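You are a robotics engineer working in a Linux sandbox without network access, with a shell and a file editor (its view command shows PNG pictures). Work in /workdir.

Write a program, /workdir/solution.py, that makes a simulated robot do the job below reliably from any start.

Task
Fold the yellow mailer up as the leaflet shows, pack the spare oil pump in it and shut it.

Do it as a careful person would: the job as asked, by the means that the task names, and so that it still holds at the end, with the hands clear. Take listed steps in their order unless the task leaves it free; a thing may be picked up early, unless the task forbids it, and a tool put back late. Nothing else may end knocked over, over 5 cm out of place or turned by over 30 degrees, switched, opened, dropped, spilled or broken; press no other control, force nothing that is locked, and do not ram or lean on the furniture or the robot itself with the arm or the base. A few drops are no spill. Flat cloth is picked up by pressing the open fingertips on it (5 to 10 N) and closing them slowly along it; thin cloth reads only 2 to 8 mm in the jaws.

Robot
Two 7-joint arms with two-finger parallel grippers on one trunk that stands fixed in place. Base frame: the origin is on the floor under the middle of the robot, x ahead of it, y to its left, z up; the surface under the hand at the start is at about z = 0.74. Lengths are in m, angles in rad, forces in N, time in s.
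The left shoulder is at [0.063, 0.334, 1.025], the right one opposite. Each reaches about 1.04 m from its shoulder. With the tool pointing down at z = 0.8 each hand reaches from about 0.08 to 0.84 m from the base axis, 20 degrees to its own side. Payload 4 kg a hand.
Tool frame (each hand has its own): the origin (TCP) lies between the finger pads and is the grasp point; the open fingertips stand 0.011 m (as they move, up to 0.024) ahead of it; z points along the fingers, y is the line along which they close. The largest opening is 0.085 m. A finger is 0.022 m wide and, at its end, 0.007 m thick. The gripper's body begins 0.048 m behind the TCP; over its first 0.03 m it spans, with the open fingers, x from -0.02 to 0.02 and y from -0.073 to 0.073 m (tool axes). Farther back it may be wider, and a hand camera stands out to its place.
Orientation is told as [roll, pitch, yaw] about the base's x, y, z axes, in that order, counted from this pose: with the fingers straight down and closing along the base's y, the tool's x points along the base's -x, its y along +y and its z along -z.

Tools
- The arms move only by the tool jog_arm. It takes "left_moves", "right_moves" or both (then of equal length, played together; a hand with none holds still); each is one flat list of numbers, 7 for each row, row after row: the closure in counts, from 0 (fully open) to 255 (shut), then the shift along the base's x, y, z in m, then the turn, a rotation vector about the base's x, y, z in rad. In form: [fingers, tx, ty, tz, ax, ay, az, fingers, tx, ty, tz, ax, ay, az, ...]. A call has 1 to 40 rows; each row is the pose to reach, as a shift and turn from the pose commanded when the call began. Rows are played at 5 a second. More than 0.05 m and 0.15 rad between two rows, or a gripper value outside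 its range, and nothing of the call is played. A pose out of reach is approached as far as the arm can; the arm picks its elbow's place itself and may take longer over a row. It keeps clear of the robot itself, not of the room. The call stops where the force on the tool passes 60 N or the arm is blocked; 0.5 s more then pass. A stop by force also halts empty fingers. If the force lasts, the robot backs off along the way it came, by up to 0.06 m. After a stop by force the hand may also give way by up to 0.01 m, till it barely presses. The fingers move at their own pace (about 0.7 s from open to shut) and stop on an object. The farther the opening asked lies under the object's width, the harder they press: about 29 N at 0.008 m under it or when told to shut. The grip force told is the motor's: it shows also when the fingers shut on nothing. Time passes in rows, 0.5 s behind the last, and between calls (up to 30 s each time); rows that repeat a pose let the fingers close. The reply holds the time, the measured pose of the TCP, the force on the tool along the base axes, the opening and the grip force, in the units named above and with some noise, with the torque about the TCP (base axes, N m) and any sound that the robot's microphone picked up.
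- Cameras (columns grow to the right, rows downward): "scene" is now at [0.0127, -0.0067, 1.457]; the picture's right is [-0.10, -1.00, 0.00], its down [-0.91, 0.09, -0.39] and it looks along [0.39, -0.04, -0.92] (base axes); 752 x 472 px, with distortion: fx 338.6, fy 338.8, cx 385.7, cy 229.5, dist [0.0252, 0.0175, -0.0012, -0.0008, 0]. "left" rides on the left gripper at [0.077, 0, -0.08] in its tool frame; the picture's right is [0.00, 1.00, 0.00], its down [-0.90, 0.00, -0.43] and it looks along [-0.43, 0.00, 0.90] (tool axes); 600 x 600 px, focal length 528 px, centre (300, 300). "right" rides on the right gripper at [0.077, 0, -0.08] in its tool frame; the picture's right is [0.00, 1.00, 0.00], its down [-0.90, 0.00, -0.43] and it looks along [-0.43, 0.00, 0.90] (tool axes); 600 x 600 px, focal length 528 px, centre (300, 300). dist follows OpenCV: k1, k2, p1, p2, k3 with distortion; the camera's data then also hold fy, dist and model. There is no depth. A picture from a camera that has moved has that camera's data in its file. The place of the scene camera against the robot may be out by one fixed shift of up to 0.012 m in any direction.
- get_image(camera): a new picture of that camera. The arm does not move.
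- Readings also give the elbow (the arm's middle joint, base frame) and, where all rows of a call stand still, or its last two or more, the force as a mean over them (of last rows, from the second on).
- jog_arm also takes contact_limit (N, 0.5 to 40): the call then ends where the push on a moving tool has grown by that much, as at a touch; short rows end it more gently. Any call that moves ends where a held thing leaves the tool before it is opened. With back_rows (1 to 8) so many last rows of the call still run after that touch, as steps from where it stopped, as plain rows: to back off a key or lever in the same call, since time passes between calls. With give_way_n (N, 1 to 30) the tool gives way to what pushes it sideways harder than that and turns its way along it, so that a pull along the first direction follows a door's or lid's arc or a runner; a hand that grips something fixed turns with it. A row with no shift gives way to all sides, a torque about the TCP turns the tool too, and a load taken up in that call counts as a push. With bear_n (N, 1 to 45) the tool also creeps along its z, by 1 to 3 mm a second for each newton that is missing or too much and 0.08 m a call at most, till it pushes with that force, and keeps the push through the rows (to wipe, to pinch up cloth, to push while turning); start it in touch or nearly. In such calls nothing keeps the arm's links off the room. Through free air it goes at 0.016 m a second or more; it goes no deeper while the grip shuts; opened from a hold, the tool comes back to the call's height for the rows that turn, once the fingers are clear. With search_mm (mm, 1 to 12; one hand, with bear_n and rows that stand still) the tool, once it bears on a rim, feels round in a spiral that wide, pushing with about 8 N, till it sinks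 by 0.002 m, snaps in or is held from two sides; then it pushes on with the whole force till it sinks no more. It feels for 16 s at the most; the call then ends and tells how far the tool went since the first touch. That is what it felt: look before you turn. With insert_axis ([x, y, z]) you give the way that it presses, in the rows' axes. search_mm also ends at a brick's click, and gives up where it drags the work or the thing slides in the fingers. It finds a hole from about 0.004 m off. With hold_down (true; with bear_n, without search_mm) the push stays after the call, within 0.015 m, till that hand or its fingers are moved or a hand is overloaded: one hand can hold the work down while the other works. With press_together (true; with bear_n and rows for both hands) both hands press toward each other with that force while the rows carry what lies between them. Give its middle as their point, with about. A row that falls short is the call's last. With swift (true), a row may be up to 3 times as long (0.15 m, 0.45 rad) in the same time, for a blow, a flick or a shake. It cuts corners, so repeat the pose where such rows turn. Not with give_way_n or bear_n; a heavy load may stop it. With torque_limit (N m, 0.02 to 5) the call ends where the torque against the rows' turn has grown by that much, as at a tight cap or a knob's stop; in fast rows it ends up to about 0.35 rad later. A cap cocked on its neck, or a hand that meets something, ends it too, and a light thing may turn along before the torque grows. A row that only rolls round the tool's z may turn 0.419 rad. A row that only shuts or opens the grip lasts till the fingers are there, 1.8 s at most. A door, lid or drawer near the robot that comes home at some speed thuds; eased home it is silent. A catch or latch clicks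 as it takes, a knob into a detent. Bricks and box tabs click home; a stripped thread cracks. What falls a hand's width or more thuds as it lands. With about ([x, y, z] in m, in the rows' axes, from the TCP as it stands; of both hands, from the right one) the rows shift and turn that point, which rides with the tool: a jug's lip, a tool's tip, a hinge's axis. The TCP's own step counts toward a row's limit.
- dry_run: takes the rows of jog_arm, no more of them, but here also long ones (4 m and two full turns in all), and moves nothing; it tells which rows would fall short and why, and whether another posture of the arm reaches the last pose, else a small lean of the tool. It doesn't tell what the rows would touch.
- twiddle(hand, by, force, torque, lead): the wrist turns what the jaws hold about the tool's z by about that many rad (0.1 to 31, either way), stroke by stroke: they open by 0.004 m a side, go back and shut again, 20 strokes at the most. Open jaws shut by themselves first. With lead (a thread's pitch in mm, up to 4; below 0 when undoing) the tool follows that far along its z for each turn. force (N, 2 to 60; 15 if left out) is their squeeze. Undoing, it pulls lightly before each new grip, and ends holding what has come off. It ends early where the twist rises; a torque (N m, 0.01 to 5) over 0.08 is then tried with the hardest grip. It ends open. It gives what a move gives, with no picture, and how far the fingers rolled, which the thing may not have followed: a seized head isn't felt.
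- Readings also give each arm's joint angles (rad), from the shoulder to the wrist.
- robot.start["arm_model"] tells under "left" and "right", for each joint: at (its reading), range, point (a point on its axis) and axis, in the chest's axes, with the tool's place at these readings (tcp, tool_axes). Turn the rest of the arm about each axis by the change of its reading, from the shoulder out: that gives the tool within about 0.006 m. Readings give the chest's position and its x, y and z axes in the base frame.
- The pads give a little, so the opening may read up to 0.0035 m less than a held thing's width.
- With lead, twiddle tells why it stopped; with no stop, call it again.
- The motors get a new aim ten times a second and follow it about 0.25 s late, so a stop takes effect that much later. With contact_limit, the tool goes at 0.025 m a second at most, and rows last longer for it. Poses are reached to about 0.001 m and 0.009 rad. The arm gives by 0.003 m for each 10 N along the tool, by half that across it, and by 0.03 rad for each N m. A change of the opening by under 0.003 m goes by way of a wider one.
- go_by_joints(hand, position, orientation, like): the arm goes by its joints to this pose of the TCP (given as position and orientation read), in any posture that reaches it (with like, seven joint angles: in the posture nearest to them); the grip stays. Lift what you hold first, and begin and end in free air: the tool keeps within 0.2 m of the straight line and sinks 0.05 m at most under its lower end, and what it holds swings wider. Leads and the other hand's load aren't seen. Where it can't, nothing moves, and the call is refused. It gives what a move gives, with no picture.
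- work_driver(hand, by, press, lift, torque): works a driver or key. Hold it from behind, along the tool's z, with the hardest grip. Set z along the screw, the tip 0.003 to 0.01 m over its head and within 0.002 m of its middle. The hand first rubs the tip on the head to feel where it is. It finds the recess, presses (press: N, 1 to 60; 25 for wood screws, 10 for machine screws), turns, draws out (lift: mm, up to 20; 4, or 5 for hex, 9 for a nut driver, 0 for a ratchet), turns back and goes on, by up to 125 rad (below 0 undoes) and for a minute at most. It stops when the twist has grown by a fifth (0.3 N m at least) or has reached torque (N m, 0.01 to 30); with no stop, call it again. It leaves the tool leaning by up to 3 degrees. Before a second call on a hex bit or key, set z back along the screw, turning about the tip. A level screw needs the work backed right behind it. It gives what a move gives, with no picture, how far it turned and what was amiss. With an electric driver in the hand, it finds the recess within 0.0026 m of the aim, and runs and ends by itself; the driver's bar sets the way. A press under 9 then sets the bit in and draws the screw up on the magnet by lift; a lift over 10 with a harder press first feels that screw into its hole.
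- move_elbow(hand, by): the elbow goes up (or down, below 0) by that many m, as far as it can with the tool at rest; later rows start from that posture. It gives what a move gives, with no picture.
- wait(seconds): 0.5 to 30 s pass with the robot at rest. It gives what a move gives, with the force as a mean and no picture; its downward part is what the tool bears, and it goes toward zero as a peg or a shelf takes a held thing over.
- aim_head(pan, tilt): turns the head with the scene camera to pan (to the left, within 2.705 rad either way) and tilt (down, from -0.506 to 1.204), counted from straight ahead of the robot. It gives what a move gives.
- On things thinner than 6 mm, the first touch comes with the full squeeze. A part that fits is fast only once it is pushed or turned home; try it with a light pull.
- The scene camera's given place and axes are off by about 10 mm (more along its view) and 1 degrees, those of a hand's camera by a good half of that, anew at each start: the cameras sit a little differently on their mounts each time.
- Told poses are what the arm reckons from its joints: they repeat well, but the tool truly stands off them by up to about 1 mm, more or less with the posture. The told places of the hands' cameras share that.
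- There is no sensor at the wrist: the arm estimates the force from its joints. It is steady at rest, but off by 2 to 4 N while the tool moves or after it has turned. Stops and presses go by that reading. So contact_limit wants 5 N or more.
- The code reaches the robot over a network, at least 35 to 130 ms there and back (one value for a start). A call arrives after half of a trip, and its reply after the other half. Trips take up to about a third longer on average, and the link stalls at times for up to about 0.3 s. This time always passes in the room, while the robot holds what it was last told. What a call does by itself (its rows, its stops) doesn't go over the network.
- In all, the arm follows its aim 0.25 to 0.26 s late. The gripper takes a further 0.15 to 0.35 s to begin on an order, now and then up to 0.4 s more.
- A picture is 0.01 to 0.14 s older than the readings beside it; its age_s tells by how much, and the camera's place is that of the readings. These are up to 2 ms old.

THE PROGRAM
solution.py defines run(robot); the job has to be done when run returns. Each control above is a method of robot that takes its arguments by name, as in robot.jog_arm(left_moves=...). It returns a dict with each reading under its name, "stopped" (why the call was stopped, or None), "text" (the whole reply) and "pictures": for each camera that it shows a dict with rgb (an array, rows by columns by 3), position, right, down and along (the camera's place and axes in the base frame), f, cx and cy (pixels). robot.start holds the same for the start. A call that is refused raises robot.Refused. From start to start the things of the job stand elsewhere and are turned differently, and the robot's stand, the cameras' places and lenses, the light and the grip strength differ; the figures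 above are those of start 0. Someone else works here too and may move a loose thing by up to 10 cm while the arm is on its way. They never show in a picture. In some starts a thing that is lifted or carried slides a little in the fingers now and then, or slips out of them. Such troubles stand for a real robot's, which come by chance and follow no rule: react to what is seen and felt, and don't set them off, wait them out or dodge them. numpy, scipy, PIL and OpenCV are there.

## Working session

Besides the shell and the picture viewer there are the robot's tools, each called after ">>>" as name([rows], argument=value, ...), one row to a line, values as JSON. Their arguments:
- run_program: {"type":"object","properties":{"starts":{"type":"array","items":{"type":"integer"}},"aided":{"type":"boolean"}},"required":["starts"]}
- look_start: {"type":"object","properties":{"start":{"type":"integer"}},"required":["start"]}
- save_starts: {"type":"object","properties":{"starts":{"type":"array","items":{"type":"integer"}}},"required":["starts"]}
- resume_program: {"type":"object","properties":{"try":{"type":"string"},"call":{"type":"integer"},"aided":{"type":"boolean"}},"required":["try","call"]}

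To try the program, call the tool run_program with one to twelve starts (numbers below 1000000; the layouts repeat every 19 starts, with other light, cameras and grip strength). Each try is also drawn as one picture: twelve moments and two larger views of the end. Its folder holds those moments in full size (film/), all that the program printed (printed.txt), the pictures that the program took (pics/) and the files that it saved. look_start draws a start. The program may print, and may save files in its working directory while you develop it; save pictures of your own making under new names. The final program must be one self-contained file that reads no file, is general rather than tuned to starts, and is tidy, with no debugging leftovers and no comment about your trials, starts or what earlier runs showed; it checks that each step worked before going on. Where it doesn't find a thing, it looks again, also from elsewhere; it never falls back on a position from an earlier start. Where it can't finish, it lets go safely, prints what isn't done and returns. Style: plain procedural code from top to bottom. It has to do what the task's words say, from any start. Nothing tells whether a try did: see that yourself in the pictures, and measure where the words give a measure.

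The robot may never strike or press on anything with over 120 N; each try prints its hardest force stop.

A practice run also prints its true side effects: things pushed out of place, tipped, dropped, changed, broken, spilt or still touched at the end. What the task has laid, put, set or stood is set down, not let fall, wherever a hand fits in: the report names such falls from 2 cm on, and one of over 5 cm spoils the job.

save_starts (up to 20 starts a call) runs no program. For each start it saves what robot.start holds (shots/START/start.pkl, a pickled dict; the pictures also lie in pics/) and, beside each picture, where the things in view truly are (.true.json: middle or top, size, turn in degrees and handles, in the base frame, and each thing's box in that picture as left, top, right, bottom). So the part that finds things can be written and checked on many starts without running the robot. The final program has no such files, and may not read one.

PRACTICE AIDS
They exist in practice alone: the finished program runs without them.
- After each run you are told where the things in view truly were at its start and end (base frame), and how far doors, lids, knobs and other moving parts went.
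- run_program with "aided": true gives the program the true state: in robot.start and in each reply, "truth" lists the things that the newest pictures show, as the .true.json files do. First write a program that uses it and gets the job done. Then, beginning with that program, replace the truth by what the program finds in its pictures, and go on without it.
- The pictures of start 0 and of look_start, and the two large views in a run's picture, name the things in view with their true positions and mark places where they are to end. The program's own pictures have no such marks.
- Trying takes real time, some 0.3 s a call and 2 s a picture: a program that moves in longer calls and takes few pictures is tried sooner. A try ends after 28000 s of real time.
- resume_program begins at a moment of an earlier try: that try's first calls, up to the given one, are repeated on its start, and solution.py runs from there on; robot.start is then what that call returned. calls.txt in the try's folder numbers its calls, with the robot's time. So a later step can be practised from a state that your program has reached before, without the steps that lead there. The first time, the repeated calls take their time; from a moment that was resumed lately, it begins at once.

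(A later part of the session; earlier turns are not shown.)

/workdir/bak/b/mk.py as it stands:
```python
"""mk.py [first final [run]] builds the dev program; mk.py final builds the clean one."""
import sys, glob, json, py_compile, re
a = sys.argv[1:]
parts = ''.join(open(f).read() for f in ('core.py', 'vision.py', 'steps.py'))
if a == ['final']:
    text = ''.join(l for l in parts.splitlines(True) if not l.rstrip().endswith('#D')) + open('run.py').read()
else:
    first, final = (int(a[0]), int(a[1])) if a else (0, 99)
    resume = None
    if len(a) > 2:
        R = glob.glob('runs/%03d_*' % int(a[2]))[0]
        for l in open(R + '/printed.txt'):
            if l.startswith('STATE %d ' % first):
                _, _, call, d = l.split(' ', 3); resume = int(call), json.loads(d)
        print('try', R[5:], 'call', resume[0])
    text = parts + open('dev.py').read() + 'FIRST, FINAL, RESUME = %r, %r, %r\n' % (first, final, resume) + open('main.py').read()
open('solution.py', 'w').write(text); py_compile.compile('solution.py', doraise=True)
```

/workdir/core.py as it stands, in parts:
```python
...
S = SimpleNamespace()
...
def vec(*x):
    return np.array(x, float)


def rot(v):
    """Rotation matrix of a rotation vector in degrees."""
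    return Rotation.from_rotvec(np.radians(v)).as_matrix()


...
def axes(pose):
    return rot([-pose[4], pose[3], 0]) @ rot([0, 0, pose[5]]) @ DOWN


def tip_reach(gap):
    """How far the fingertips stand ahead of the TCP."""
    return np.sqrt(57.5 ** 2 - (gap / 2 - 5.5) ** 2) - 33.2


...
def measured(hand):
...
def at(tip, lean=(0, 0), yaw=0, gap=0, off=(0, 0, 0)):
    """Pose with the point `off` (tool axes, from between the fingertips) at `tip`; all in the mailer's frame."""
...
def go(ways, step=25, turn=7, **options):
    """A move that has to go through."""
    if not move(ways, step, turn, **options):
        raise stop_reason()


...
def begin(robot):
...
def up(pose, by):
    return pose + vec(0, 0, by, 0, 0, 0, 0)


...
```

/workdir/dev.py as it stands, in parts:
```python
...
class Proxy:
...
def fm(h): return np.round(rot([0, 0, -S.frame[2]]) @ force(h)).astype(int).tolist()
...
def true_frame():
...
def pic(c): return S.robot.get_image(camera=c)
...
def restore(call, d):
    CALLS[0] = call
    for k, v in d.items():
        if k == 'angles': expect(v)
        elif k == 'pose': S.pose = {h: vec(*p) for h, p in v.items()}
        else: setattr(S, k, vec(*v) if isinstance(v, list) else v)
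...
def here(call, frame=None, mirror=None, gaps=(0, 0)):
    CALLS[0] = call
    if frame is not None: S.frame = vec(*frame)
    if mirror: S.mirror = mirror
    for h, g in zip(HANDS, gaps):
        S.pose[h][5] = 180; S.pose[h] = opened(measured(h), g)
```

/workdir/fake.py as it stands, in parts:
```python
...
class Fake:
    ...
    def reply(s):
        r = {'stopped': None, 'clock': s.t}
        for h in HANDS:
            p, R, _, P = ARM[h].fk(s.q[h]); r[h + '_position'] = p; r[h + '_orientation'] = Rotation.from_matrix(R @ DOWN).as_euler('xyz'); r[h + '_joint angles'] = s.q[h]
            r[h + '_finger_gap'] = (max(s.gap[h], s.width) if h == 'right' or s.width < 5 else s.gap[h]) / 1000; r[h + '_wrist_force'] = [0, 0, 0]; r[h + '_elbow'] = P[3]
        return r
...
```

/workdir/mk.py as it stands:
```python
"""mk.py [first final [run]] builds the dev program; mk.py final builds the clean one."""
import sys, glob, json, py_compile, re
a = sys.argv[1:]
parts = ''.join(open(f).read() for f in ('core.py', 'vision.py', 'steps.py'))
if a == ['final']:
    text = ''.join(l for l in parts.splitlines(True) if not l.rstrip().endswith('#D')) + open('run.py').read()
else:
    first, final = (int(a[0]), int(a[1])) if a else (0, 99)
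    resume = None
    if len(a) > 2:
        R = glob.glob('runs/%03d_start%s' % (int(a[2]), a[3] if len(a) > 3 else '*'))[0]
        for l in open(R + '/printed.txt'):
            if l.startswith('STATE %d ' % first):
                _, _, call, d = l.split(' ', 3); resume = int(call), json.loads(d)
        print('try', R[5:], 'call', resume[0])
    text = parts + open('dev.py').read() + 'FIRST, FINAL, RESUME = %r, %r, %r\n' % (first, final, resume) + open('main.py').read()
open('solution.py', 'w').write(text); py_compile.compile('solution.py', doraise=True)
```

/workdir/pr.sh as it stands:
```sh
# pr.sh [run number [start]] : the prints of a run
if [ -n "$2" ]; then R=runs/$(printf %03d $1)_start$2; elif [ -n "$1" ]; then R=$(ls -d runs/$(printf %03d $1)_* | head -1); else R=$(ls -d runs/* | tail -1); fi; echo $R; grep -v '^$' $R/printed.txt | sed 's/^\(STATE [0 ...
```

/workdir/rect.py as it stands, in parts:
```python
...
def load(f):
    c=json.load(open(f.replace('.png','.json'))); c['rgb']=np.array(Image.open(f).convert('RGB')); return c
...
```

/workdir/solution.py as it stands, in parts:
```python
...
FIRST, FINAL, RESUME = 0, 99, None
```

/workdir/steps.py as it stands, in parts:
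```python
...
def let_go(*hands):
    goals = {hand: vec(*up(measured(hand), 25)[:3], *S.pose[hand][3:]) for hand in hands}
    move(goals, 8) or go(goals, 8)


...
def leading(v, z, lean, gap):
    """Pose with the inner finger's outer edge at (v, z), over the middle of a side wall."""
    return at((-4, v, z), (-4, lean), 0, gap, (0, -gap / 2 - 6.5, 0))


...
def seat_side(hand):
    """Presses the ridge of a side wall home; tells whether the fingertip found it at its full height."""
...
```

```bash
cd /workdir; for s in 24 27 30 36 21 22 25 29; do echo "#### $s"; W=150 sh pr.sh 60 $s | awk '/== fold the right side/{p=1} /== fold the left side/{p=0} p' | grep 'gather\|low \|pinched\|pressed\|seat\|TEXT\|end\|folds\|STOP' ; done; W=150 sh pr.sh 60 24 | awk '/== fold the left side/{p=1} p'
```

```text
#### 24
 gather #233 t=589 lbe=89 lfe=89 liw=28 low=89 lwt=75 | d [0.0, 1.7, -0.4] | L [6, -1, 19] R [-2, 1, 1] r gap 46.5 f 1
 low #237 t=598 bw=87 liw=67 lwt=94 | d [1.4, 0.4, -0.2] tilt 1 | L [3, 4, -5] R [0, -1, -1] r gap 27.1 f 2
 pinched #238 t=605 liw=110 low=90 lwt=70 | d [1.7, 0.7, -0.2] tilt 4 | L [1, 5, -4] R [-2, -2, 0] r gap 9.2 f 8
 pressed #239 t=607 | d [0.4, -0.3, -0.2] | L [1, 4, -5] R [2, 3, 15] r gap 9.2 f 7
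 seat 59.9 #243 t=614 liw=109 lwt=69 rfe=87 | d [1.4, 0.7, -0.2] | L [2, 3, -5] R [5, 5, 26]
 end #247 t=622 rwt=-0 | d [1.7, 0.4, -0.2] | L [2, 3, -7] R [-2, -1, -1]
folds {'right outer': 90}
#### 27
 gather #231 t=573 lbe=89 lfe=89 liw=26 low=89 lwt=77 | d [0.7, 0.9, -0.2] | L [5, -1, 33] R [1, -7, 0]
 low #235 t=582 bw=87 liw=65 lwt=95 | d [0.6, 0.6, -0.2] tilt 1 | L [2, 1, 9] R [0, -8, -1] r gap 27.6 f 2
 pinched #236 t=589 liw=110 low=90 lwt=70 | d [0.6, 0.6, -0.2] tilt 3 | L [1, 1, 9] R [0, -8, -1] r gap 9.3 f 11
 pressed #237 t=590 | d [-0.4, -0.4, -0.2] | L [1, 1, 8] R [2, -6, 12] r gap 9.3 f 11
 seat 57.8 #241 t=598 liw=109 | d [1.6, 1.6, -0.2] | L [1, 1, 9] R [5, -5, 22]
 end #245 t=605 rwt=-0 | d [1.6, 1.3, -0.0] | L [2, 0, 8] R [0, -8, 0]
folds {'right outer': 90}
#### 30
 gather #257 t=629 fw=87 lfe=90 liw=31 low=90 lwt=72 | d [-1.6, 2.4, -0.2] | L [0, -1, 24] R [0, 2, 1] r gap 46.4 f 2
 low #261 t=638 bw=86 lbe=89 liw=66 low=89 lwt=94 | d [-1.2, -0.6, -0.3] tilt 1 | L [-3, -2, 4] R [0, 0, 0] r gap 27.2 f 2
 pinched #262 t=645 liw=110 low=90 lwt=70 | d [-1.2, 0.4, -0.3] tilt 3 | L [-3, -3, 4] R [0, 0, -1] r gap 9.2 f 10
 pressed #263 t=647 | d [-2.7, -0.3, -0.3] | L [-4, -2, 4] R [3, 3, 13] r gap 9.2 f 10
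 seat 59.8 #267 t=654 lwt=69 | d [-2.2, -0.3, -0.3] | L [-3, -1, 5] R [8, 5, 26]
 end #271 t=661 liw=109 | d [-2.2, -0.3, -0.0] | L [-4, -1, 3] R [0, -1, -2]
folds {'right outer': 90}
#### 36
 gather #247 t=619 lfe=90 liw=29 low=90 lwt=74 | d [-2.6, 2.3, -0.4] | L [2, -1, 22] R [2, 0, -3] r gap 46.4 f 2
 low #251 t=628 bw=87 lbe=89 liw=64 low=89 lwt=96 | d [-2.7, 0.0, -0.6] | L [1, 1, 1] R [0, 0, -1] r gap 26.8 f 9
 pinched #252 t=632 liw=110 low=90 lwt=70 | d [-2.2, 0.8, -0.6] tilt 3 | L [0, 0, 1] R [0, -1, -1] r gap 9.2 f 15
 pressed #253 t=633 | d [-3.7, -0.7, -0.6] | L [0, 0, 0] R [4, 2, 11] r gap 9.2 f 15
 seat 59.6 #257 t=641 lwt=69 lid=0 | d [-4.2, -2.0, -0.6] | L [0, -1, 1] R [8, 4, 22]
 end #261 t=648 | d [-4.2, -2.0, -0.3] | L [0, -1, 1] R [0, -1, -2]
folds {'right outer': 90}
#### 21
 gather #246 t=595 lfe=89 liw=26 low=89 lwt=76 | d [-1.5, 0.9, -0.1] | L [4, -3, 28] R [0, 0, 1] r gap 46.4 f 2
 low #250 t=604 liw=62 lwt=98 | d [-0.4, -0.5, -0.1] | L [-3, -1, 2] R [-1, 0, 0] r gap 27.3 f 2
 pinched #251 t=612 bw=87 fw=87 liw=109 lwt=71 | d [-0.4, 0.0, -0.1] | L [-2, -1, 2] R [-1, -1, 3] r gap 9.4 f 12
 TEXT #252 [('heard', 'click, click')]
 pressed #252 t=614 liw=100 low=90 lwt=80 | d [-0.4, 0.0, -0.1] | L [-3, -1, 2] R [1, 1, 17] r gap 9.4 f 38
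 seat 57.3 #256 t=623 lbe=90 liw=86 lwt=94 | d [0.1, 0.8, -0.1] | L [-2, -1, 3] R [6, 2, 24]
 end #260 t=630 lwt=93 | d [0.3, 1.5, -0.1] | L [-1, -2, 2] R [-1, -1, 0]
folds {'right outer': 90}
#### 22
 gather #274 t=647 lbe=90 liw=29 low=90 lwt=73 | d [-0.4, 2.9, -0.2] | L [2, -3, 25] R [2, 0, 3] r gap 46.4 f 2
 STOPPED #278 stopped in row 6 (right hand): the held thing left the tool; the commanded pose is now the measured one
 low #279 t=655 bw=86 liw=62 low=89 lwt=98 | d [-0.8, -0.8, 0.0] | L [-1, -2, -2] R [1, -3, 4] r gap 27.2 f 1
 pinched #280 t=658 liw=109 low=90 lwt=71 | d [-0.3, 1.2, 0.0] | L [0, -3, -1] R [0, -1, 6] r gap 9.2 f 27
 pressed #281 t=659 liw=108 lwt=72 | d [-0.3, 0.2, 0.0] | L [0, -3, -1] R [3, 3, 24] r gap 9.2 f 27
 TEXT #285 [('heard', 'click, click')]
 seat 57.1 #285 t=666 liw=86 lwt=94 | d [-0.3, 1.2, 0.0] | L [-1, -2, -1] R [7, 3, 22]
 end #289 t=673 lwt=93 | d [-0.4, 1.9, -0.2] | L [0, -2, 0] R [0, -4, 1]
folds {'right outer': 90}
#### 25
 gather #259 t=650 fw=87 lfe=89 liw=27 low=89 lwt=74 | d [-2.3, 1.4, -0.0] | L [6, 5, 20] R [-1, 1, -2]
 low #263 t=658 bw=87 lbe=89 liw=62 lwt=98 | d [-3.3, -0.9, -0.0] | L [2, 5, -5] R [-2, -1, 1] r gap 26.4 f 2
 pinched #264 t=665 liw=108 low=90 lwt=72 | d [-1.8, 0.4, -0.0] | L [3, 6, -5] R [-4, -3, 1] r gap 9.1 f 7
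 TEXT #265 [('heard', 'click, click')]
 pressed #265 t=667 liw=99 lwt=81 | d [-2.3, 0.1, -0.0] | L [3, 6, -6] R [0, 1, 12] r gap 9.1 f 30
 seat 57.2 #269 t=675 liw=88 lwt=93 | d [-2.3, -0.6, -0.0] | L [3, 5, -6] R [3, 4, 19]
 end #273 t=682 lwt=92 | d [-2.3, -0.6, 0.2] | L [3, 5, -5] R [0, -2, -1]
folds {'right outer': 90}
#### 29
 gather #245 t=599 lbe=89 lfe=89 liw=27 low=89 lwt=75 | d [-0.7, 1.3, -0.3] | L [10, 8, 17] R [-1, 2, 2] r gap 46.4 f 1
 low #249 t=607 bw=87 liw=62 lwt=98 | d [-0.2, -1.1, -0.3] | L [5, 7, -6] R [-1, 0, 5] r gap 26.8 f 2
 pinched #250 t=614 liw=109 low=90 lwt=71 | d [-0.1, 0.7, -0.3] | L [6, 7, -6] R [-1, 0, 2] r gap 9.2 f 13
 TEXT #251 [('heard', 'click, click')]
 pressed #251 t=616 liw=100 lwt=81 | d [-0.1, 0.2, -0.3] | L [5, 7, -6] R [2, 3, 18] r gap 9.2 f 28
 seat 56.9 #255 t=624 liw=86 lwt=94 | d [1.9, 1.2, -0.3] | L [7, 7, -4] R [5, 4, 23]
 end #259 t=631 lwt=93 | d [1.4, 1.9, -0.1] | L [6, 9, -7] R [-3, 0, 1]
folds {'right outer': 90}
== fold the left side #248 t=622
 fit #251 sr q=0.95 [449.5 99.1 180.3] err [1.3, 1.1, -0.3]
 fit #258 sl q=0.98 [451. 99.5 180.5] err [1.9, 0.3, -0.5]
 floor 0.2 #259 t=640 | d [1.7, 0.3, -0.3] | L [5, 2, 2] R [5, 6, 26] l gap 52.1 f 1
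 flick #260 t=643 riw=41 rwt=10 | d [0.2, -1.5, -0.4] | L [5, -7, 2] R [4, 11, 28] l gap 53.1 f 6
 rest #261 t=646 riw=16 rwt=0 | d [0.2, -1.5, -0.4] | L [2, 3, -6] R [3, 4, 25]
 arc #263 t=653 liw=109 rbe=90 rfe=90 riw=32 row=90 rwt=10 | d [0.2, -1.5, -0.5] | L [2, 0, -4] R [4, 3, 24]
 top #267 t=667 riw=33 rwt=84 | d [-0.1, -1.6, -0.5] | L [2, 2, -2] R [1, 3, 24]
 roof #268 t=670 rbe=88 rfe=88 riw=18 row=51 rwt=43 | d [-0.3, -1.8, -0.3] | L [2, 2, -6] R [1, 2, 25]
 gather #274 t=679 rbe=90 rfe=90 riw=28 row=90 rwt=75 | d [-0.3, -1.8, -0.3] | L [2, 1, -5] R [1, 2, 24]
 low #278 t=688 bw=86 lfe=88 liw=64 riw=62 rwt=98 | d [-1.7, 0.3, 0.4] | L [2, 4, -6] R [-1, -1, 0] l gap 27.1 f 2
 pinched #279 t=695 riw=106 rwt=74 | d [-1.7, -0.7, -0.2] | L [3, 4, -2] R [-1, -1, 1] l gap 9.2 f 11
 TEXT #280 [('heard', 'click, click')]
 pressed #280 t=697 riw=99 rwt=82 | d [-1.7, -0.7, -0.2] | L [5, 1, 10] R [-1, 0, 0] l gap 9.2 f 37
 seat 57.2 #284 t=705 riw=86 row=90 rwt=94 | d [-1.2, -1.2, -0.4] | L [11, 4, 22] R [-1, 0, 0]
 end #288 t=714 low=50 lwt=52 row=90 rwt=93 | d [-1.0, -1.5, -0.1] | L [2, 2, -7] R [-1, 0, -2]
 fit #289 s q=0.79 [453.6 100.5 180.8] err [1.5, -0.5, -0.5]
folds {'left outer': 90}
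STATE 12 289
== pack the pump #289 t=714
 fit #290 s q=0.78 [453.6 100.5 180.8] err [1.6, -0.5, -0.5]
pump [ 460. -219. 360.] [ 449. -219. 1.] ([449, -220, 757], -179.0, 0)
pump [ 449. -219. 361.] [ 449. -219. 1.] ([449, -220, 757], -179.0, 0)
pump [ 449. -219. 361.] [ 447. -219. 2.] ([449, -220, 757], -179.0, 0)
 fit #302 s q=0.79 [453.7 100.5 180.9] err [1.5, -0.4, -0.5]
 STOPPED #304 stopped in row 6 (right hand): the force on the tool changed by as much as was asked; the commanded pose now l
 down 0.0 #304 t=738 | d [1.5, -0.4, -0.5] | L [1, 5, -7] R [-1, 0, -2] r gap 34.0 f 38
 end #308 t=750 | d [1.5, -0.4, -0.5] | L [1, 3, -7] R [-1, -1, 1]
pump ends [[ -2. -52. 0.]
 [ -3. 58. 0.]] ([454, 98, 760], 91.0, 0) [456. 97. 272.]
STATE 13 312
== fold the right wing #312 t=756
 fit #315 sl q=0.74 [453.5 99.7 180.3] err [1.3, -1.0, -0.3]
 grip #317 t=766 lbe=86 lid=2 tf=12 | d [0.8, -1.0, -0.3] | L [2, 2, -3] R [0, -1, 1] l gap 2.6 f 32
 158 #319 t=775 llw=158 lid=-1 tf=15 | d [-4.2, -2.0, -0.3] | L [2, -2, -2] R [-2, 2, 4] l gap 2.6 f 33
 end #326 t=799 llw=94 lid=-0 tf=14 | d [-3.7, -0.5, -0.3] | L [2, 3, -6] R [-1, -1, 1]
 fit #327 s q=0.71 [458.7 99.9 180.5] err [1.4, -0.4, -0.5]
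folds {'right wing': 20}
== fold the right wing #327 t=799
 fit #330 sl q=0.70 [458.3 98.7 179.3] err [1.1, -1.5, 0.7]
 grip #332 t=810 lid=2 tf=12 | d [0.1, -1.0, 0.7] | L [3, 2, -3] R [0, -1, 1] l gap 3.3 f 33
 158 #334 t=818 llw=157 | d [0.1, -1.3, -0.3] | L [3, 3, -2] R [-1, -1, 4] l gap 2.6 f 32
 end #341 t=842 llw=94 | d [0.6, -1.3, -0.3] | L [3, 3, -7] R [0, 0, 3]
 fit #342 s q=0.72 [459.5 99.2 179.3] err [1.7, -0.8, -0.3]
folds {'right wing': 15}
== fold the right wing #342 t=842
 fit #345 sl q=0.70 [459.2 98.6 178.8] err [1.5, -1.4, 0.2]
 grip #347 t=853 | d [1.0, -1.4, 0.2] | L [2, 3, -3] R [-1, -1, 1] l gap 3.3 f 33
 158 #349 t=861 llw=155 | d [1.0, -1.1, 0.2] | L [3, 2, -1] R [-3, -1, 4] l gap 2.6 f 32
 end #356 t=885 llw=94 | d [0.9, -0.6, 0.2] | L [2, 3, -4] R [-1, -1, 2]
 fit #357 s q=0.74 [459.5 98.8 178.9] err [1.3, -0.4, 0.1]
folds {'right wing': 20}
<run_path>.Hopeless: could not fold the right wing
 J [-0.154, 0.18, -0.017, 1.712, 0.0, 1.25, 0.136] [0.344, 0.222, 0.016, 1.658, -0.007, 1.262, -0.325] elbows [0.134, 0.3469, 1.4389] [0.149, -0.304, 
 exc #357 t=885 | d [1.3, -0.4, 0.1] | L [2, 3, -4] R [-1, -1, 2]
```

```bash
cd /workdir; for s in 24 36; do grep 'STATE 10 ' runs/060_start$s/printed.txt; W=150 sh pr.sh 60 $s | awk '/== fold the right side/{p=1} /== fold the left side/{p=0} p'; done; sed -n 226,243p runs/060_start24/calls.txt; python3 -c "
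import json,glob
t=json.load(open(glob.glob('shots/0/pics/*scene.true.json')[0]))
print(t if not isinstance(t,list) else t[:4])" | cut -c1-1500
```

```text
STATE 10 201 {"frame": [448.781, 97.852, 180.282], "mounts": [7.864, 7.21, -12.363, -0.943, -0.177, -0.097, 5.276, 2.341, -1.449, -0.25, 0.263, 0.446, -0.994, 1.546, -11.997, -0.336, -0.314, 0.987], "table": 740.114, "flat_spot": [450.0, 130.0, 60.0], "box_spot": [445.0, 100.0, 180.0], "behind": 766.638, "right_end": -455.06, "mirror": -1, "angles": {"front": 83.0, "back": 83.0, "lid": 1.5, "tuck": 14.0, "right front ear": 87.0, "right back ear": 87.0, "left front ear": 87.0, "left back ear": 87.0}, "pose": {"left": [430.0, 380.0, 290.0, 0.0, 0.0, 180.0, 0.0], "right": [430.0, -200.0, 290.0, 0.0, 0.0, 180.0, 0.0]}}
== fold the right side #201 t=514
 fit #204 sl q=0.93 [448.7 98.7 180.3] err [0.9, 0.5, -0.3]
 fit #209 sr q=0.98 [449.1 98.8 180.2] err [1.3, 0.8, -0.2]
 square #213 t=542 bw=88 fw=88 | d [0.8, 0.8, -0.4] | L [7, 1, 17] R [-1, -1, -1]
 fit #217 sr q=0.98 [449.7 98.7 180.2] err [1.4, 0.7, -0.4]
 floor 0.6 #218 t=549 | d [1.0, 0.9, -0.4] | L [7, 0, 18] R [2, 1, 6]
 flick #219 t=552 liw=40 lwt=10 | d [0.9, 1.4, -0.2] | L [6, -6, 20] R [2, 10, 7] r gap 52.8 f 6
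 rest #220 t=555 liw=16 lwt=-0 | d [0.5, 1.4, -0.2] | L [6, 0, 20] R [-2, -1, -1]
 arc #222 t=562 lbe=90 lfe=90 liw=31 low=90 lwt=11 | d [0.5, 1.4, -0.2] | L [6, 0, 20] R [-2, 1, 1]
 top #226 t=576 lwt=83 | d [0.0, 1.5, -0.4] | L [6, -1, 20] R [-1, -1, 3]
 roof #227 t=580 lbe=88 lfe=88 liw=18 low=51 lwt=43 | d [0.0, 1.7, -0.4] | L [7, -1, 20] R [-2, -2, 1]
 gather #233 t=589 lbe=89 lfe=89 liw=28 low=89 lwt=75 | d [0.0, 1.7, -0.4] | L [6, -1, 19] R [-2, 1, 1] r gap 46.5 f 1
 low #237 t=598 bw=87 liw=67 lwt=94 | d [1.4, 0.4, -0.2] tilt 1 | L [3, 4, -5] R [0, -1, -1] r gap 27.1 f 2
 pinched #238 t=605 liw=110 low=90 lwt=70 | d [1.7, 0.7, -0.2] tilt 4 | L [1, 5, -4] R [-2, -2, 0] r gap 9.2 f 8
 pressed #239 t=607 | d [0.4, -0.3, -0.2] | L [1, 4, -5] R [2, 3, 15] r gap 9.2 f 7
 seat 59.9 #243 t=614 liw=109 lwt=69 rfe=87 | d [1.4, 0.7, -0.2] | L [2, 3, -5] R [5, 5, 26]
 end #247 t=622 rwt=-0 | d [1.7, 0.4, -0.2] | L [2, 3, -7] R [-2, -1, -1]
 fit #248 s q=0.98 [449.7 98.6 180.4] err [1.7, 0.3, -0.4]
folds {'right outer': 90}
STATE 11 248
STATE 10 215 {"frame": [446.565, 131.88, 180.745], "mounts": [-5.001, 1.974, -5.738, -0.4, -0.9, 1.437, -2.986, -3.317, 5.655, 0.477, -0.348, -0.297, -2.242, 6.062, -2.305, 0.464, 0.141, 0.169], "table": 739.864, "flat_spot": [450.0, 130.0, 60.0], "box_spot": [445.0, 129.769, 180.0], "behind": 768.546, "right_end": -400.231, "mirror": -1, "angles": {"front": 83.0, "back": 83.0, "lid": 1.5, "tuck": 14.0, "right front ear": 87.0, "right back ear": 87.0, "left front ear": 87.0, "left back ear": 87.0}, "pose": {"left": [430.0, 380.0, 290.0, 0.0, 0.0, 180.0, 0.0], "right": [430.0, -200.0, 290.0, 0.0, 0.0, 180.0, 0.0]}}
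== fold the right side #215 t=544
 fit #218 sl q=0.92 [447.5 132.7 180.7] err [-0.2, 1.6, -0.5]
 fit #223 sr q=0.98 [447. 131.7 180.7] err [-0.6, 0.5, -0.6]
 square #227 t=571 bw=88 fw=88 | d [-1.1, 0.9, -0.4] | L [6, -3, 25] R [0, -2, -2]
 fit #231 sr q=0.98 [447. 132. 180.6] err [-1.3, 1.2, -0.3]
 floor 0.3 #232 t=578 | d [-1.3, 1.3, -0.3] | L [4, -3, 27] R [1, 0, 5]
 flick #233 t=581 liw=41 lwt=10 | d [-2.3, 2.3, -0.4] | L [4, -9, 24] R [3, 9, 7] r gap 54.0 f 6
 rest #234 t=584 liw=16 lwt=-0 | d [-2.3, 2.3, -0.4] | L [4, 0, 24] R [2, 0, -1]
 arc #236 t=591 lfe=90 liw=32 low=90 lwt=11 | d [-2.3, 2.3, -0.4] | L [4, 1, 23] R [2, 2, -1]
 top #240 t=606 liw=33 lwt=84 | d [-2.6, 2.3, -0.4] | L [4, 0, 23] R [1, -1, 2]
 roof #241 t=609 lfe=88 liw=18 low=51 lwt=43 | d [-2.6, 2.3, -0.4] | L [3, -2, 25] R [1, -3, -2]
 gather #247 t=619 lfe=90 liw=29 low=90 lwt=74 | d [-2.6, 2.3, -0.4] | L [2, -1, 22] R [2, 0, -3] r gap 46.4 f 2
 low #251 t=628 bw=87 lbe=89 liw=64 low=89 lwt=96 | d [-2.7, 0.0, -0.6] | L [1, 1, 1] R [0, 0, -1] r gap 26.8 f 9
 pinched #252 t=632 liw=110 low=90 lwt=70 | d [-2.2, 0.8, -0.6] tilt 3 | L [0, 0, 1] R [0, -1, -1] r gap 9.2 f 15
 pressed #253 t=633 | d [-3.7, -0.7, -0.6] | L [0, 0, 0] R [4, 2, 11] r gap 9.2 f 15
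 seat 59.6 #257 t=641 lwt=69 lid=0 | d [-4.2, -2.0, -0.6] | L [0, -1, 1] R [8, 4, 22]
 end #261 t=648 | d [-4.2, -2.0, -0.3] | L [0, -1, 1] R [0, -1, -2]
 fit #262 s q=0.98 [450.4 135.3 180.5] err [-0.8, 1.3, -0.2]
folds {'right outer': 90}
STATE 11 262
226 576.2 s jog_arm
227 579.8 s jog_arm
228 581.4 s jog_arm
229 583.0 s jog_arm
230 584.4 s jog_arm
231 585.9 s jog_arm
232 587.4 s jog_arm
233 588.9 s jog_arm
234 590.5 s jog_arm
235 593.1 s jog_arm
236 595.1 s jog_arm
237 597.5 s jog_arm
238 605.0 s jog_arm
239 606.6 s jog_arm
240 608.0 s jog_arm
241 609.4 s jog_arm
242 611.4 s jog_arm
243 614.4 s jog_arm
{'time_s': 0.0, 'things': [{'name': 'yellow mailer', 'centre': [0.459, 0.181, 0.741], 'size': [0.176, 0.113, 0.003], 'yaw': -92.0, 'tilt': 0, 'foot_top_z': [0.74, 0.743], 'box': [243, 160, 319, 206]}, {'name': 'spare oil pump', 'centre': [0.448, -0.183, 0.757], 'size': [0.11, 0.034, 0.034], 'yaw': 137.0, 'tilt': 0, 'foot_top_z': [0.74, 0.774], 'box': [415, 149, 449, 190]}, {'name': 'yellow mailer inside', 'top': [0.463, 0.181, 0.743], 'size': [0.132, 0.086], 'yaw': -92.0}, {'name': 'yellow mailer left inner wall', 'centre': [0.466, 0.358, 0.741], 'handles': [[0.467, 0.378, 0.741]], 'moves': 'turns', 'axis': [1.0, -0.04, 0.0], 'pivot': [0.465, 0.331, 0.741], 'now': 0.0, 'shut_open': [90.0, 0.0], 'box': [191, 166, 221, 206]}, {'name': 'yellow mailer left wall top', 'centre': [0.465, 0.328, 0.741], 'moves': 'turns', 'axis': [1.0, -0.04, 0.0], 'pivot': [0.465, 0.325, 0.741], 'now': 0.0, 'shut_open': [90.0, 0.0], 'box': [215, 166, 224, 206]}, {'name': 'yellow mailer left outer wall', 'centre': [0.464, 0.297, 0.741], 'moves': 'turns', 'axis': [1.0, -0.04, 0.0], 'pivot': [0.462, 0.27, 0.741], 'now': -0.0, 'shut_open': [90.0, 0.0], 'box': [218, 164, 247, 207]}, {'name': 'yellow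 mailer right inner wall', 'centre': [0.451, 0.004, 0.741], 'handles': [[0.45, -0.015, 0.741]], 'moves': 'turns', 'axis': [-1.0, 0.04, 0.0], 'pivot': [0.452, 0.031, 0.741], 'now': 0.0, 'shut_open': [90.0, 0.0], 'box': [344, 160, 369, 199]}, {'name': 'yellow mailer left back ear', 'centre': [0.546, 0.287, 0.741]
```

```bash
cd /workdir; cat >> dev.py <<'E'
def detail(tag, h='right'):
    pic('scene'); T = NEW[0]; s = 'left' if h == 'right' else 'right'; o = 'right' if h == 'right' else 'left'
    f = true_frame()
    if f is None: f = S.frame
    def loc(p): return np.round((rot([0, 0, -f[2]]) @ (1000 * vec(*p) - vec(*f[:2], 740))) * [1, S.mirror, 1], 1).tolist()
    p = measured(h); tip = p[:3] + axes(p) @ vec(0, 0, tip_reach(p[6])) + vec(0, 0, S.table)
    print(' %-8s #%d' % (tag, CALLS[0]), *['%.1f' % T.get(f'{s} {n}', {}).get('now', np.nan) for n in ('outer wall', 'wall top', 'inner wall', 'front ear', 'back ear')],
          'z', *[round(1000 * T[n]['pivot'][2] - 740) if n in T else '-' for n in (f'{s} outer wall', f'{o} outer wall', 'front wall', 'back wall')],
          'fw/bw', *['%.1f' % T.get(n, {}).get('now', np.nan) for n in ('front wall', 'back wall')], 'tip', loc(tip / 1000), 'gap %.1f f %.0f' % (p[6], S.reply[h + '_grip_force']), fm(h))
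E
cat > main.py <<'E'
import re
def state_of(text): return json.loads(text)
def run(robot):
    begin(Proxy(robot)); restore(*RESUME); here(233, (449.7, 98.7, 180.2), 1, (0, 46))
    hand, holder = 'right', 'left'
    S.pose[hand] = leading(43, 55, 25, 46)
    detail('gather')
    let_go(holder)
    go({holder: up(S.pose[holder], 200) + vec(0, 60 * S.mirror, 0, 0, 0, 0, 0)}, 40)
    detail('free')
    for p in [(42, 42, 17, 44), (45, 27, 8, 39), (48.5, 20.5, 4, 35), (52, 14, 0, 31), (56, 8, 0, 27)]:
        go({hand: leading(*p)}, 4, 4, hold=1); detail(str(p))
    for gap in (23, 19, 15, 11, 7):
        go({hand: leading(83 - gap, 8, 0, gap)}, hold=1); detail(str(gap))
    go({hand: leading(79, 8, 0, 0)}, hold=3); detail('0')
    go({hand: up(S.pose[hand], -12)}, 4, hold=2); detail('press')
    print('\n' * 3000)
E
python3 mk.py 10 10 60 24
```

```text
try 060_start24 call 201
```

>>> resume_program(try="060_start24", call=233, aided=true)

```text
start 24: the program ran to its end; ended at 613 s after 29 calls; force stops 0; side effects: spares mailer is still touched; spares mailer left side is still touched; spares mailer left inner is still touched; picture: runs/061_start24/film.png
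truly, at the start (base frame, m): yellow mailer middle [0.438, 0.119, 0.741], turned -78.0 degrees; spare oil pump middle [0.431, -0.166, 0.757], turned -113.0 degrees; yellow mailer inside top [0.442, 0.12, 0.743], turned -78.0 degrees; yellow mailer left back ear middle [0.495, 0.244, 0.741], turned to 0.0 degrees (shut 90.0, open 0.0); yellow mailer left outer wall middle [0.413, 0.232, 0.741], turned to -0.0 degrees (shut 90.0, open 0.0); yellow mailer left wall top middle [0.407, 0.263, 0.741], turned to 0.0 degrees (shut 90.0, open 0.0); yellow mailer left lid wing middle [0.581, 0.25, 0.741], turned to 0.0 degrees (shut 90.0, open 0.0); yellow mailer back wall middle [0.52, 0.137, 0.741], turned to -0.0 degrees (shut 90.0, open 0.0); yellow mailer left inner wall middle [0.4, 0.292, 0.741], turned to 0.0 degrees (shut 90.0, open 0.0); yellow mailer lid middle [0.601, 0.155, 0.741], turned to -0.0 degrees (shut 90.0, open 0.0); yellow mailer right inner wall middle [0.476, -0.054, 0.741], turned to 0.0 degrees (shut 90.0, open 0.0); yellow mailer left front ear middle [0.334, 0.209, 0.741], turned to -0.0 degrees (shut 90.0, open 0.0); yellow mailer right wall top middle [0.469, -0.024, 0.741], turned to 0.0 degrees (shut 90.0, open 0.0); yellow mailer front wall middle [0.356, 0.101, 0.741], turned to 0.0 degrees (shut 90.0, open 0.0); yellow mailer tuck flap middle [0.678, 0.172, 0.741], turned to -0.0 degrees (shut 90.0, open 0.0); yellow mailer right outer wall middle [0.463, 0.006, 0.741], turned to -0.0 degrees (shut 90.0, open 0.0)
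truly, at the end (base frame, m): yellow mailer middle [0.451, 0.098, 0.742], turned 90.0 degrees; spare oil pump middle [0.449, -0.22, 0.757], turned -179.0 degrees; yellow mailer inside top [0.447, 0.098, 0.743], turned 90.0 degrees; yellow mailer left outer wall middle [0.45, 0.01, 0.769], turned to 90.0 degrees (shut 90.0, open 0.0); yellow mailer left inner wall middle [0.45, 0.016, 0.772], turned to 108.9 degrees (shut 90.0, open 0.0); yellow mailer left front ear middle [0.483, 0.013, 0.769], turned to 89.5 degrees (shut 90.0, open 0.0); yellow mailer left wall top middle [0.45, 0.013, 0.798], turned to 71.2 degrees (shut 90.0, open 0.0); yellow mailer left back ear middle [0.417, 0.013, 0.769], turned to 89.5 degrees (shut 90.0, open 0.0); yellow mailer front wall middle [0.508, 0.098, 0.769], turned to 87.2 degrees (shut 90.0, open 0.0); yellow mailer back wall middle [0.392, 0.098, 0.77], turned to 86.6 degrees (shut 90.0, open 0.0); yellow mailer left lid wing middle [0.388, 0.001, 0.852], turned to 0.3 degrees (shut 90.0, open 0.0); yellow mailer tuck flap middle [0.39, 0.097, 0.93], turned to 14.4 degrees (shut 90.0, open 0.0); yellow mailer lid middle [0.388, 0.098, 0.852], turned to 0.5 degrees (shut 90.0, open 0.0); yellow mailer right lid wing middle [0.388, 0.195, 0.854], turned to 0.4 degrees (shut 90.0, open 0.0); yellow mailer right back ear middle [0.417, 0.184, 0.77], turned to 87.0 degrees (shut 90.0, open 0.0); yellow mailer right outer wall middle [0.451, 0.214, 0.743], turned to 0.2 degrees (shut 90.0, open 0.0)
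truly, parts that move: yellow mailer left back ear turns from 90 (shut) to 0 (open) degrees: 0 at the start, -27.8 to 149.4 on the way, 89.5 at the end; yellow mailer left outer wall turns from 90 (shut) to 0 (open) degrees: -0 at the start, -0.1 to 90.5 on the way, 90 at the end; yellow mailer left wall top turns from 90 (shut) to 0 (open) degrees: 0 at the start, 0 to 98 on the way, 71.2 at the end; yellow mailer left lid wing turns from 90 (shut) to 0 (open) degrees: 0 at the start, 0 to 0.5 on the way, 0.3 at the end; yellow mailer back wall turns from 90 (shut) to 0 (open) degrees: -0 at the start, -0.1 to 148.1 on the way, 86.6 at the end; yellow mailer left inner wall turns from 90 (shut) to 0 (open) degrees: 0 at the start, 0 to 109 on the way, 108.9 at the end; yellow mailer lid turns from 90 (shut) to 0 (open) degrees: -0 at the start, -0 to 4.3 on the way, 0.5 at the end; yellow mailer right inner wall turns from 90 (shut) to 0 (open) degrees: 0 at the start, 0 to 0.9 on the way, 0.4 at the end
```

```bash
cd /workdir; W=200 sh pr.sh
```

```text
runs/061_start24
 gather #234 90.0 73.1 28.5 nan 89.6 z 1 1 - 1 fw/bw nan 87.6 tip [-3.8, 68.2, 42.9] gap 46.5 f 1 [-1, -1, 1]
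 DRIFT #235 left [ -2.4 1.6 -11.6 0.9 -0.3 0.2 0. ] [459.2 120.9 51.9 5. 8.3 180.3 0. ] [0.335, 0.719, -0.044, 1.806, -0.223, 0.674, -0.197]
 free #237 89.2 74.0 28.4 nan 89.4 z 1 1 - 1 fw/bw nan 87.5 tip [-3.8, 68.6, 42.7] gap 45.9 f 0 [-2, -2, 1]
 (42, 42, 17, 44) #239 88.2 85.8 32.9 nan 89.3 z 1 1 - 1 fw/bw nan 87.2 tip [-3.4, 69.0, 34.4] gap 44.6 f 0 [-1, -2, 1]
 (45, 27, 8, 39) #241 88.3 98.0 37.9 nan 89.3 z 1 1 - 1 fw/bw nan 87.0 tip [-4.0, 70.9, 24.2] gap 39.3 f 0 [-1, -2, 1]
 (48.5, 20.5, 4, 35) #243 88.5 98.0 45.7 nan 89.3 z 1 1 - 1 fw/bw nan 87.0 tip [-3.8, 71.8, 19.4] gap 35.6 f 2 [-1, -1, 2]
 STOPPED #244 stopped in row 3 (right hand): the held thing left the tool; the commanded pose is now the measured one
 (52, 14, 0, 31) #246 88.8 97.8 55.3 nan 89.4 z 2 1 - 2 fw/bw nan 87.0 tip [-4.2, 74.4, 14.8] gap 31.4 f 1 [-2, 0, 1]
 (56, 8, 0, 27) #248 88.9 94.1 66.7 nan 89.4 z 5 3 - 4 fw/bw nan 86.7 tip [-4.1, 75.4, 7.6] gap 27.1 f 2 [-2, -1, 0]
 23 #250 88.8 90.3 72.6 nan 89.4 z 6 2 - 4 fw/bw nan 86.7 tip [-4.4, 76.6, 7.9] gap 25.1 f 7 [0, -2, -1]
 19 #252 88.8 81.6 85.5 nan 89.4 z 7 2 - 5 fw/bw nan 86.7 tip [-4.9, 78.7, 8.4] gap 21.5 f 8 [0, -3, -2]
 15 #254 89.1 75.2 95.7 nan 89.4 z 6 2 - 5 fw/bw nan 86.6 tip [-4.2, 80.0, 8.3] gap 18.2 f 9 [-1, -3, 0]
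 11 #256 89.7 69.8 107.4 nan 89.5 z 6 3 - 5 fw/bw nan 86.6 tip [-4.6, 83.1, 7.6] gap 11.9 f 2 [-1, -2, 0]
 7 #258 89.9 71.2 108.9 nan 89.5 z 5 6 - 7 fw/bw nan 86.6 tip [-4.4, 84.2, 7.7] gap 9.2 f 11 [-2, -1, 0]
 0 #260 89.9 71.1 109.0 nan 89.5 z 5 5 - 7 fw/bw nan 86.6 tip [-4.4, 84.3, 7.5] gap 9.2 f 38 [-2, -1, 1]
 press #262 90.0 71.2 109.0 nan 89.5 z 1 2 - 2 fw/bw nan 86.6 tip [-4.5, 84.4, 3.7] gap 9.2 f 38 [3, 2, 14]
```

```bash
cd /workdir; cat > main.py <<'E'
def run(robot):
    begin(Proxy(robot)); restore(*RESUME); here(233, (449.7, 98.7, 180.2), 1, (0, 46))
    hand, holder = 'right', 'left'
    S.pose[hand] = leading(43, 55, 25, 46); S.pose[holder][2] -= 12
    let_go(holder)
    go({holder: up(S.pose[holder], 200) + vec(0, 60 * S.mirror, 0, 0, 0, 0, 0)}, 40)
    go({hand: [leading(42, 42, 17, 44), leading(45, 27, 8, 39)]}, 4, 4, hold=1)
    go({hand: [leading(52, 14, 0, 31), leading(56, 8, 0, 27)]}, 4, 4, hold=1)
    detail('low')
    go({hand: [leading(83 - gap, 8, 0, gap) for gap in (23, 19, 15, 11, 7)] + [leading(79, 8, 0, 0)]}, hold=3)
    detail('pinched')
    def astride(z, gap): return at((-4, 85.5, z), (-4, 0), 0, gap)
    go({hand: astride(8, 13)}, hold=2); detail('loose')
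    go({hand: astride(28, 13)}, 5, hold=1); detail('high')
    go({hand: astride(28, 6)}, hold=3); detail('again')
    for z in (22, 16, 10, 4, -2):
        go({hand: astride(z, 6)}, 3, hold=1); detail('z %d' % z)
    go({hand: astride(10, 70)}, hold=3)
    go({hand: up(S.pose[hand], 80)}); detail('out')
    seat_side(hand); detail('seat')
    print('\n' * 3000)
E
python3 mk.py 10 10 60 24
```

```text
try 060_start24 call 201
```

>>> resume_program(try="060_start24", call=233, aided=true)

```text
start 24: the program ran to its end; ended at 621 s after 30 calls; force stops 0; side effects: none; picture: runs/062_start24/film.png
truly, at the start (base frame, m): yellow mailer middle [0.438, 0.119, 0.741], turned -78.0 degrees; spare oil pump middle [0.431, -0.166, 0.757], turned -113.0 degrees; yellow mailer inside top [0.442, 0.12, 0.743], turned -78.0 degrees; yellow mailer left back ear middle [0.495, 0.244, 0.741], turned to 0.0 degrees (shut 90.0, open 0.0); yellow mailer left outer wall middle [0.413, 0.232, 0.741], turned to -0.0 degrees (shut 90.0, open 0.0); yellow mailer left wall top middle [0.407, 0.263, 0.741], turned to 0.0 degrees (shut 90.0, open 0.0); yellow mailer left lid wing middle [0.581, 0.25, 0.741], turned to 0.0 degrees (shut 90.0, open 0.0); yellow mailer back wall middle [0.52, 0.137, 0.741], turned to -0.0 degrees (shut 90.0, open 0.0); yellow mailer left inner wall middle [0.4, 0.292, 0.741], turned to 0.0 degrees (shut 90.0, open 0.0); yellow mailer lid middle [0.601, 0.155, 0.741], turned to -0.0 degrees (shut 90.0, open 0.0); yellow mailer right inner wall middle [0.476, -0.054, 0.741], turned to 0.0 degrees (shut 90.0, open 0.0); yellow mailer left front ear middle [0.334, 0.209, 0.741], turned to -0.0 degrees (shut 90.0, open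 0.0); yellow mailer right wall top middle [0.469, -0.024, 0.741], turned to 0.0 degrees (shut 90.0, open 0.0); yellow mailer front wall middle [0.356, 0.101, 0.741], turned to 0.0 degrees (shut 90.0, open 0.0); yellow mailer tuck flap middle [0.678, 0.172, 0.741], turned to -0.0 degrees (shut 90.0, open 0.0); yellow mailer right outer wall middle [0.463, 0.006, 0.741], turned to -0.0 degrees (shut 90.0, open 0.0)
truly, at the end (base frame, m): yellow mailer middle [0.451, 0.102, 0.741], turned 91.0 degrees; spare oil pump middle [0.449, -0.22, 0.757], turned -179.0 degrees; yellow mailer inside top [0.447, 0.102, 0.743], turned 91.0 degrees; yellow mailer left lid wing middle [0.391, 0.004, 0.853], turned to 0.3 degrees (shut 90.0, open 0.0); yellow mailer left wall top middle [0.452, 0.017, 0.797], turned to 87.6 degrees (shut 90.0, open 0.0); yellow mailer left inner wall middle [0.452, 0.021, 0.77], turned to 91.6 degrees (shut 90.0, open 0.0); yellow mailer left outer wall middle [0.452, 0.013, 0.769], turned to 89.5 degrees (shut 90.0, open 0.0); yellow mailer left front ear middle [0.485, 0.017, 0.769], turned to 89.5 degrees (shut 90.0, open 0.0); yellow mailer lid middle [0.389, 0.101, 0.851], turned to 0.7 degrees (shut 90.0, open 0.0); yellow mailer tuck flap middle [0.392, 0.101, 0.929], turned to 14.4 degrees (shut 90.0, open 0.0); yellow mailer front wall middle [0.509, 0.103, 0.769], turned to 87.3 degrees (shut 90.0, open 0.0); yellow mailer back wall middle [0.393, 0.101, 0.769], turned to 87.1 degrees (shut 90.0, open 0.0); yellow mailer right lid wing middle [0.388, 0.198, 0.853], turned to 0.4 degrees (shut 90.0, open 0.0); yellow mailer right back ear middle [0.417, 0.188, 0.769], turned to 87.0 degrees (shut 90.0, open 0.0); yellow mailer right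 outer wall middle [0.449, 0.218, 0.742], turned to 0.1 degrees (shut 90.0, open 0.0); yellow mailer right wall top middle [0.449, 0.249, 0.742], turned to -0.4 degrees (shut 90.0, open 0.0)
truly, parts that move: yellow mailer left back ear turns from 90 (shut) to 0 (open) degrees: 0 at the start, 0 to 0 on the way, 0 at the end; yellow mailer left outer wall turns from 90 (shut) to 0 (open) degrees: -0 at the start, -0 to 90.5 on the way, 89.5 at the end; yellow mailer left wall top turns from 90 (shut) to 0 (open) degrees: 0 at the start, 0 to 98 on the way, 87.6 at the end; yellow mailer left lid wing turns from 90 (shut) to 0 (open) degrees: 0 at the start, 0 to 0.3 on the way, 0.3 at the end; yellow mailer back wall turns from 90 (shut) to 0 (open) degrees: -0 at the start, -0 to 87.6 on the way, 87.1 at the end; yellow mailer left inner wall turns from 90 (shut) to 0 (open) degrees: 0 at the start, 0 to 108.7 on the way, 91.6 at the end; yellow mailer lid turns from 90 (shut) to 0 (open) degrees: -0 at the start, -0 to 1.4 on the way, 0.7 at the end; yellow mailer right inner wall turns from 90 (shut) to 0 (open) degrees: 0 at the start, 0 to 0.4 on the way, 0.4 at the end
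```

```bash
cd /workdir; W=200 sh pr.sh
```

```text
runs/062_start24
 low #238 88.9 98.0 62.0 89.4 nan z 2 1 2 2 fw/bw 87.3 87.2 tip [-3.6, 76.0, 7.9] gap 27.1 f 2 [-1, -2, -1]
 pinched #240 89.9 71.4 108.7 89.5 nan z 2 2 2 2 fw/bw 87.3 87.2 tip [-4.2, 84.6, 8.7] gap 9.2 f 38 [-1, 0, 1]
 loose #242 89.6 76.0 103.0 89.5 nan z 1 1 1 1 fw/bw 87.3 87.2 tip [-4.2, 84.1, 7.7] gap 13.2 f 0 [-2, 0, 1]
 high #244 89.6 76.0 103.0 89.5 nan z 1 1 1 1 fw/bw 87.3 87.2 tip [-3.8, 84.2, 28.5] gap 13.2 f 0 [-2, -1, 0]
 again #246 89.7 76.5 103.8 89.5 nan z 2 1 2 2 fw/bw 87.3 87.1 tip [-3.7, 84.7, 28.1] gap 9.6 f 25 [-1, -2, -1]
 z 22 #248 89.8 76.5 103.8 89.5 nan z 1 2 1 2 fw/bw 87.3 87.1 tip [-3.7, 84.6, 28.1] gap 9.6 f 25 [2, 0, 11]
 z 16 #250 90.0 76.6 103.7 89.6 nan z 1 2 1 2 fw/bw 87.3 87.1 tip [-3.4, 84.6, 28.1] gap 9.6 f 25 [4, 3, 22]
 TEXT #251 [('heard', 'click, click')]
 z 10 #252 90.3 80.5 99.9 89.8 nan z 1 2 2 2 fw/bw 87.3 87.1 tip [-3.2, 84.3, 27.7] gap 9.6 f 26 [6, 5, 32]
 z 4 #254 89.6 83.9 96.5 89.5 nan z 1 2 2 2 fw/bw 87.3 87.1 tip [-4.4, 84.6, 15.5] gap 9.6 f 14 [1, 1, 20]
 z -2 #256 89.6 84.6 95.9 89.5 nan z 1 2 2 2 fw/bw 87.3 87.1 tip [-4.8, 84.4, 10.8] gap 9.2 f 14 [-1, 0, 20]
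 out #259 89.5 84.5 94.7 89.5 nan z 1 1 1 1 fw/bw 87.3 87.1 tip [-2.1, 88.4, 89.9] gap 70.3 f 0 [-1, -2, -1]
 seat 58.0 #261 t=620 bw=87 fw=87 lfe=90 liw=92 low=90 lwt=88 rbe=87 tf=14 | d [-1.0, -3.3, 0.7] | L [1, 4, -6] R [7, 3, 24]
 seat #263 89.5 87.6 91.6 89.5 nan z 1 1 1 1 fw/bw 87.3 87.1 tip [-1.6, 85.5, 110.4] gap 0.0 f 29 [-1, 0, -2]
```

```bash
cd /workdir; cat > main.py <<'E'
def run(robot):
    begin(Proxy(robot)); restore(*RESUME); here(238, (449.7, 98.7, 180.2), 1, (0, 0))
    hand, holder = 'right', 'left'
    S.pose[hand] = leading(79, 8, 0, 0)
    detail('pinched')
    def astride(z, gap): return at((-4, 85.5, z), (-4, 0), 0, gap)
    go({hand: astride(8, 13)}, hold=2); detail('loose')
    go({hand: astride(28, 13)}, 5, hold=1); detail('high')
    go({hand: astride(28, 7)}, hold=3); detail('again')
    for z in (22, 16, 10, 4, -2):
        go({hand: astride(z, 7)}, 3, hold=1); detail('z %d' % z)
    go({hand: astride(10, 70)}, hold=3)
    go({hand: up(S.pose[hand], 80)}); detail('out')
    seat_side(hand); detail('seat')
    print('\n' * 3000)
E
python3 mk.py 10 10 60 24
```

```text
try 060_start24 call 201
```

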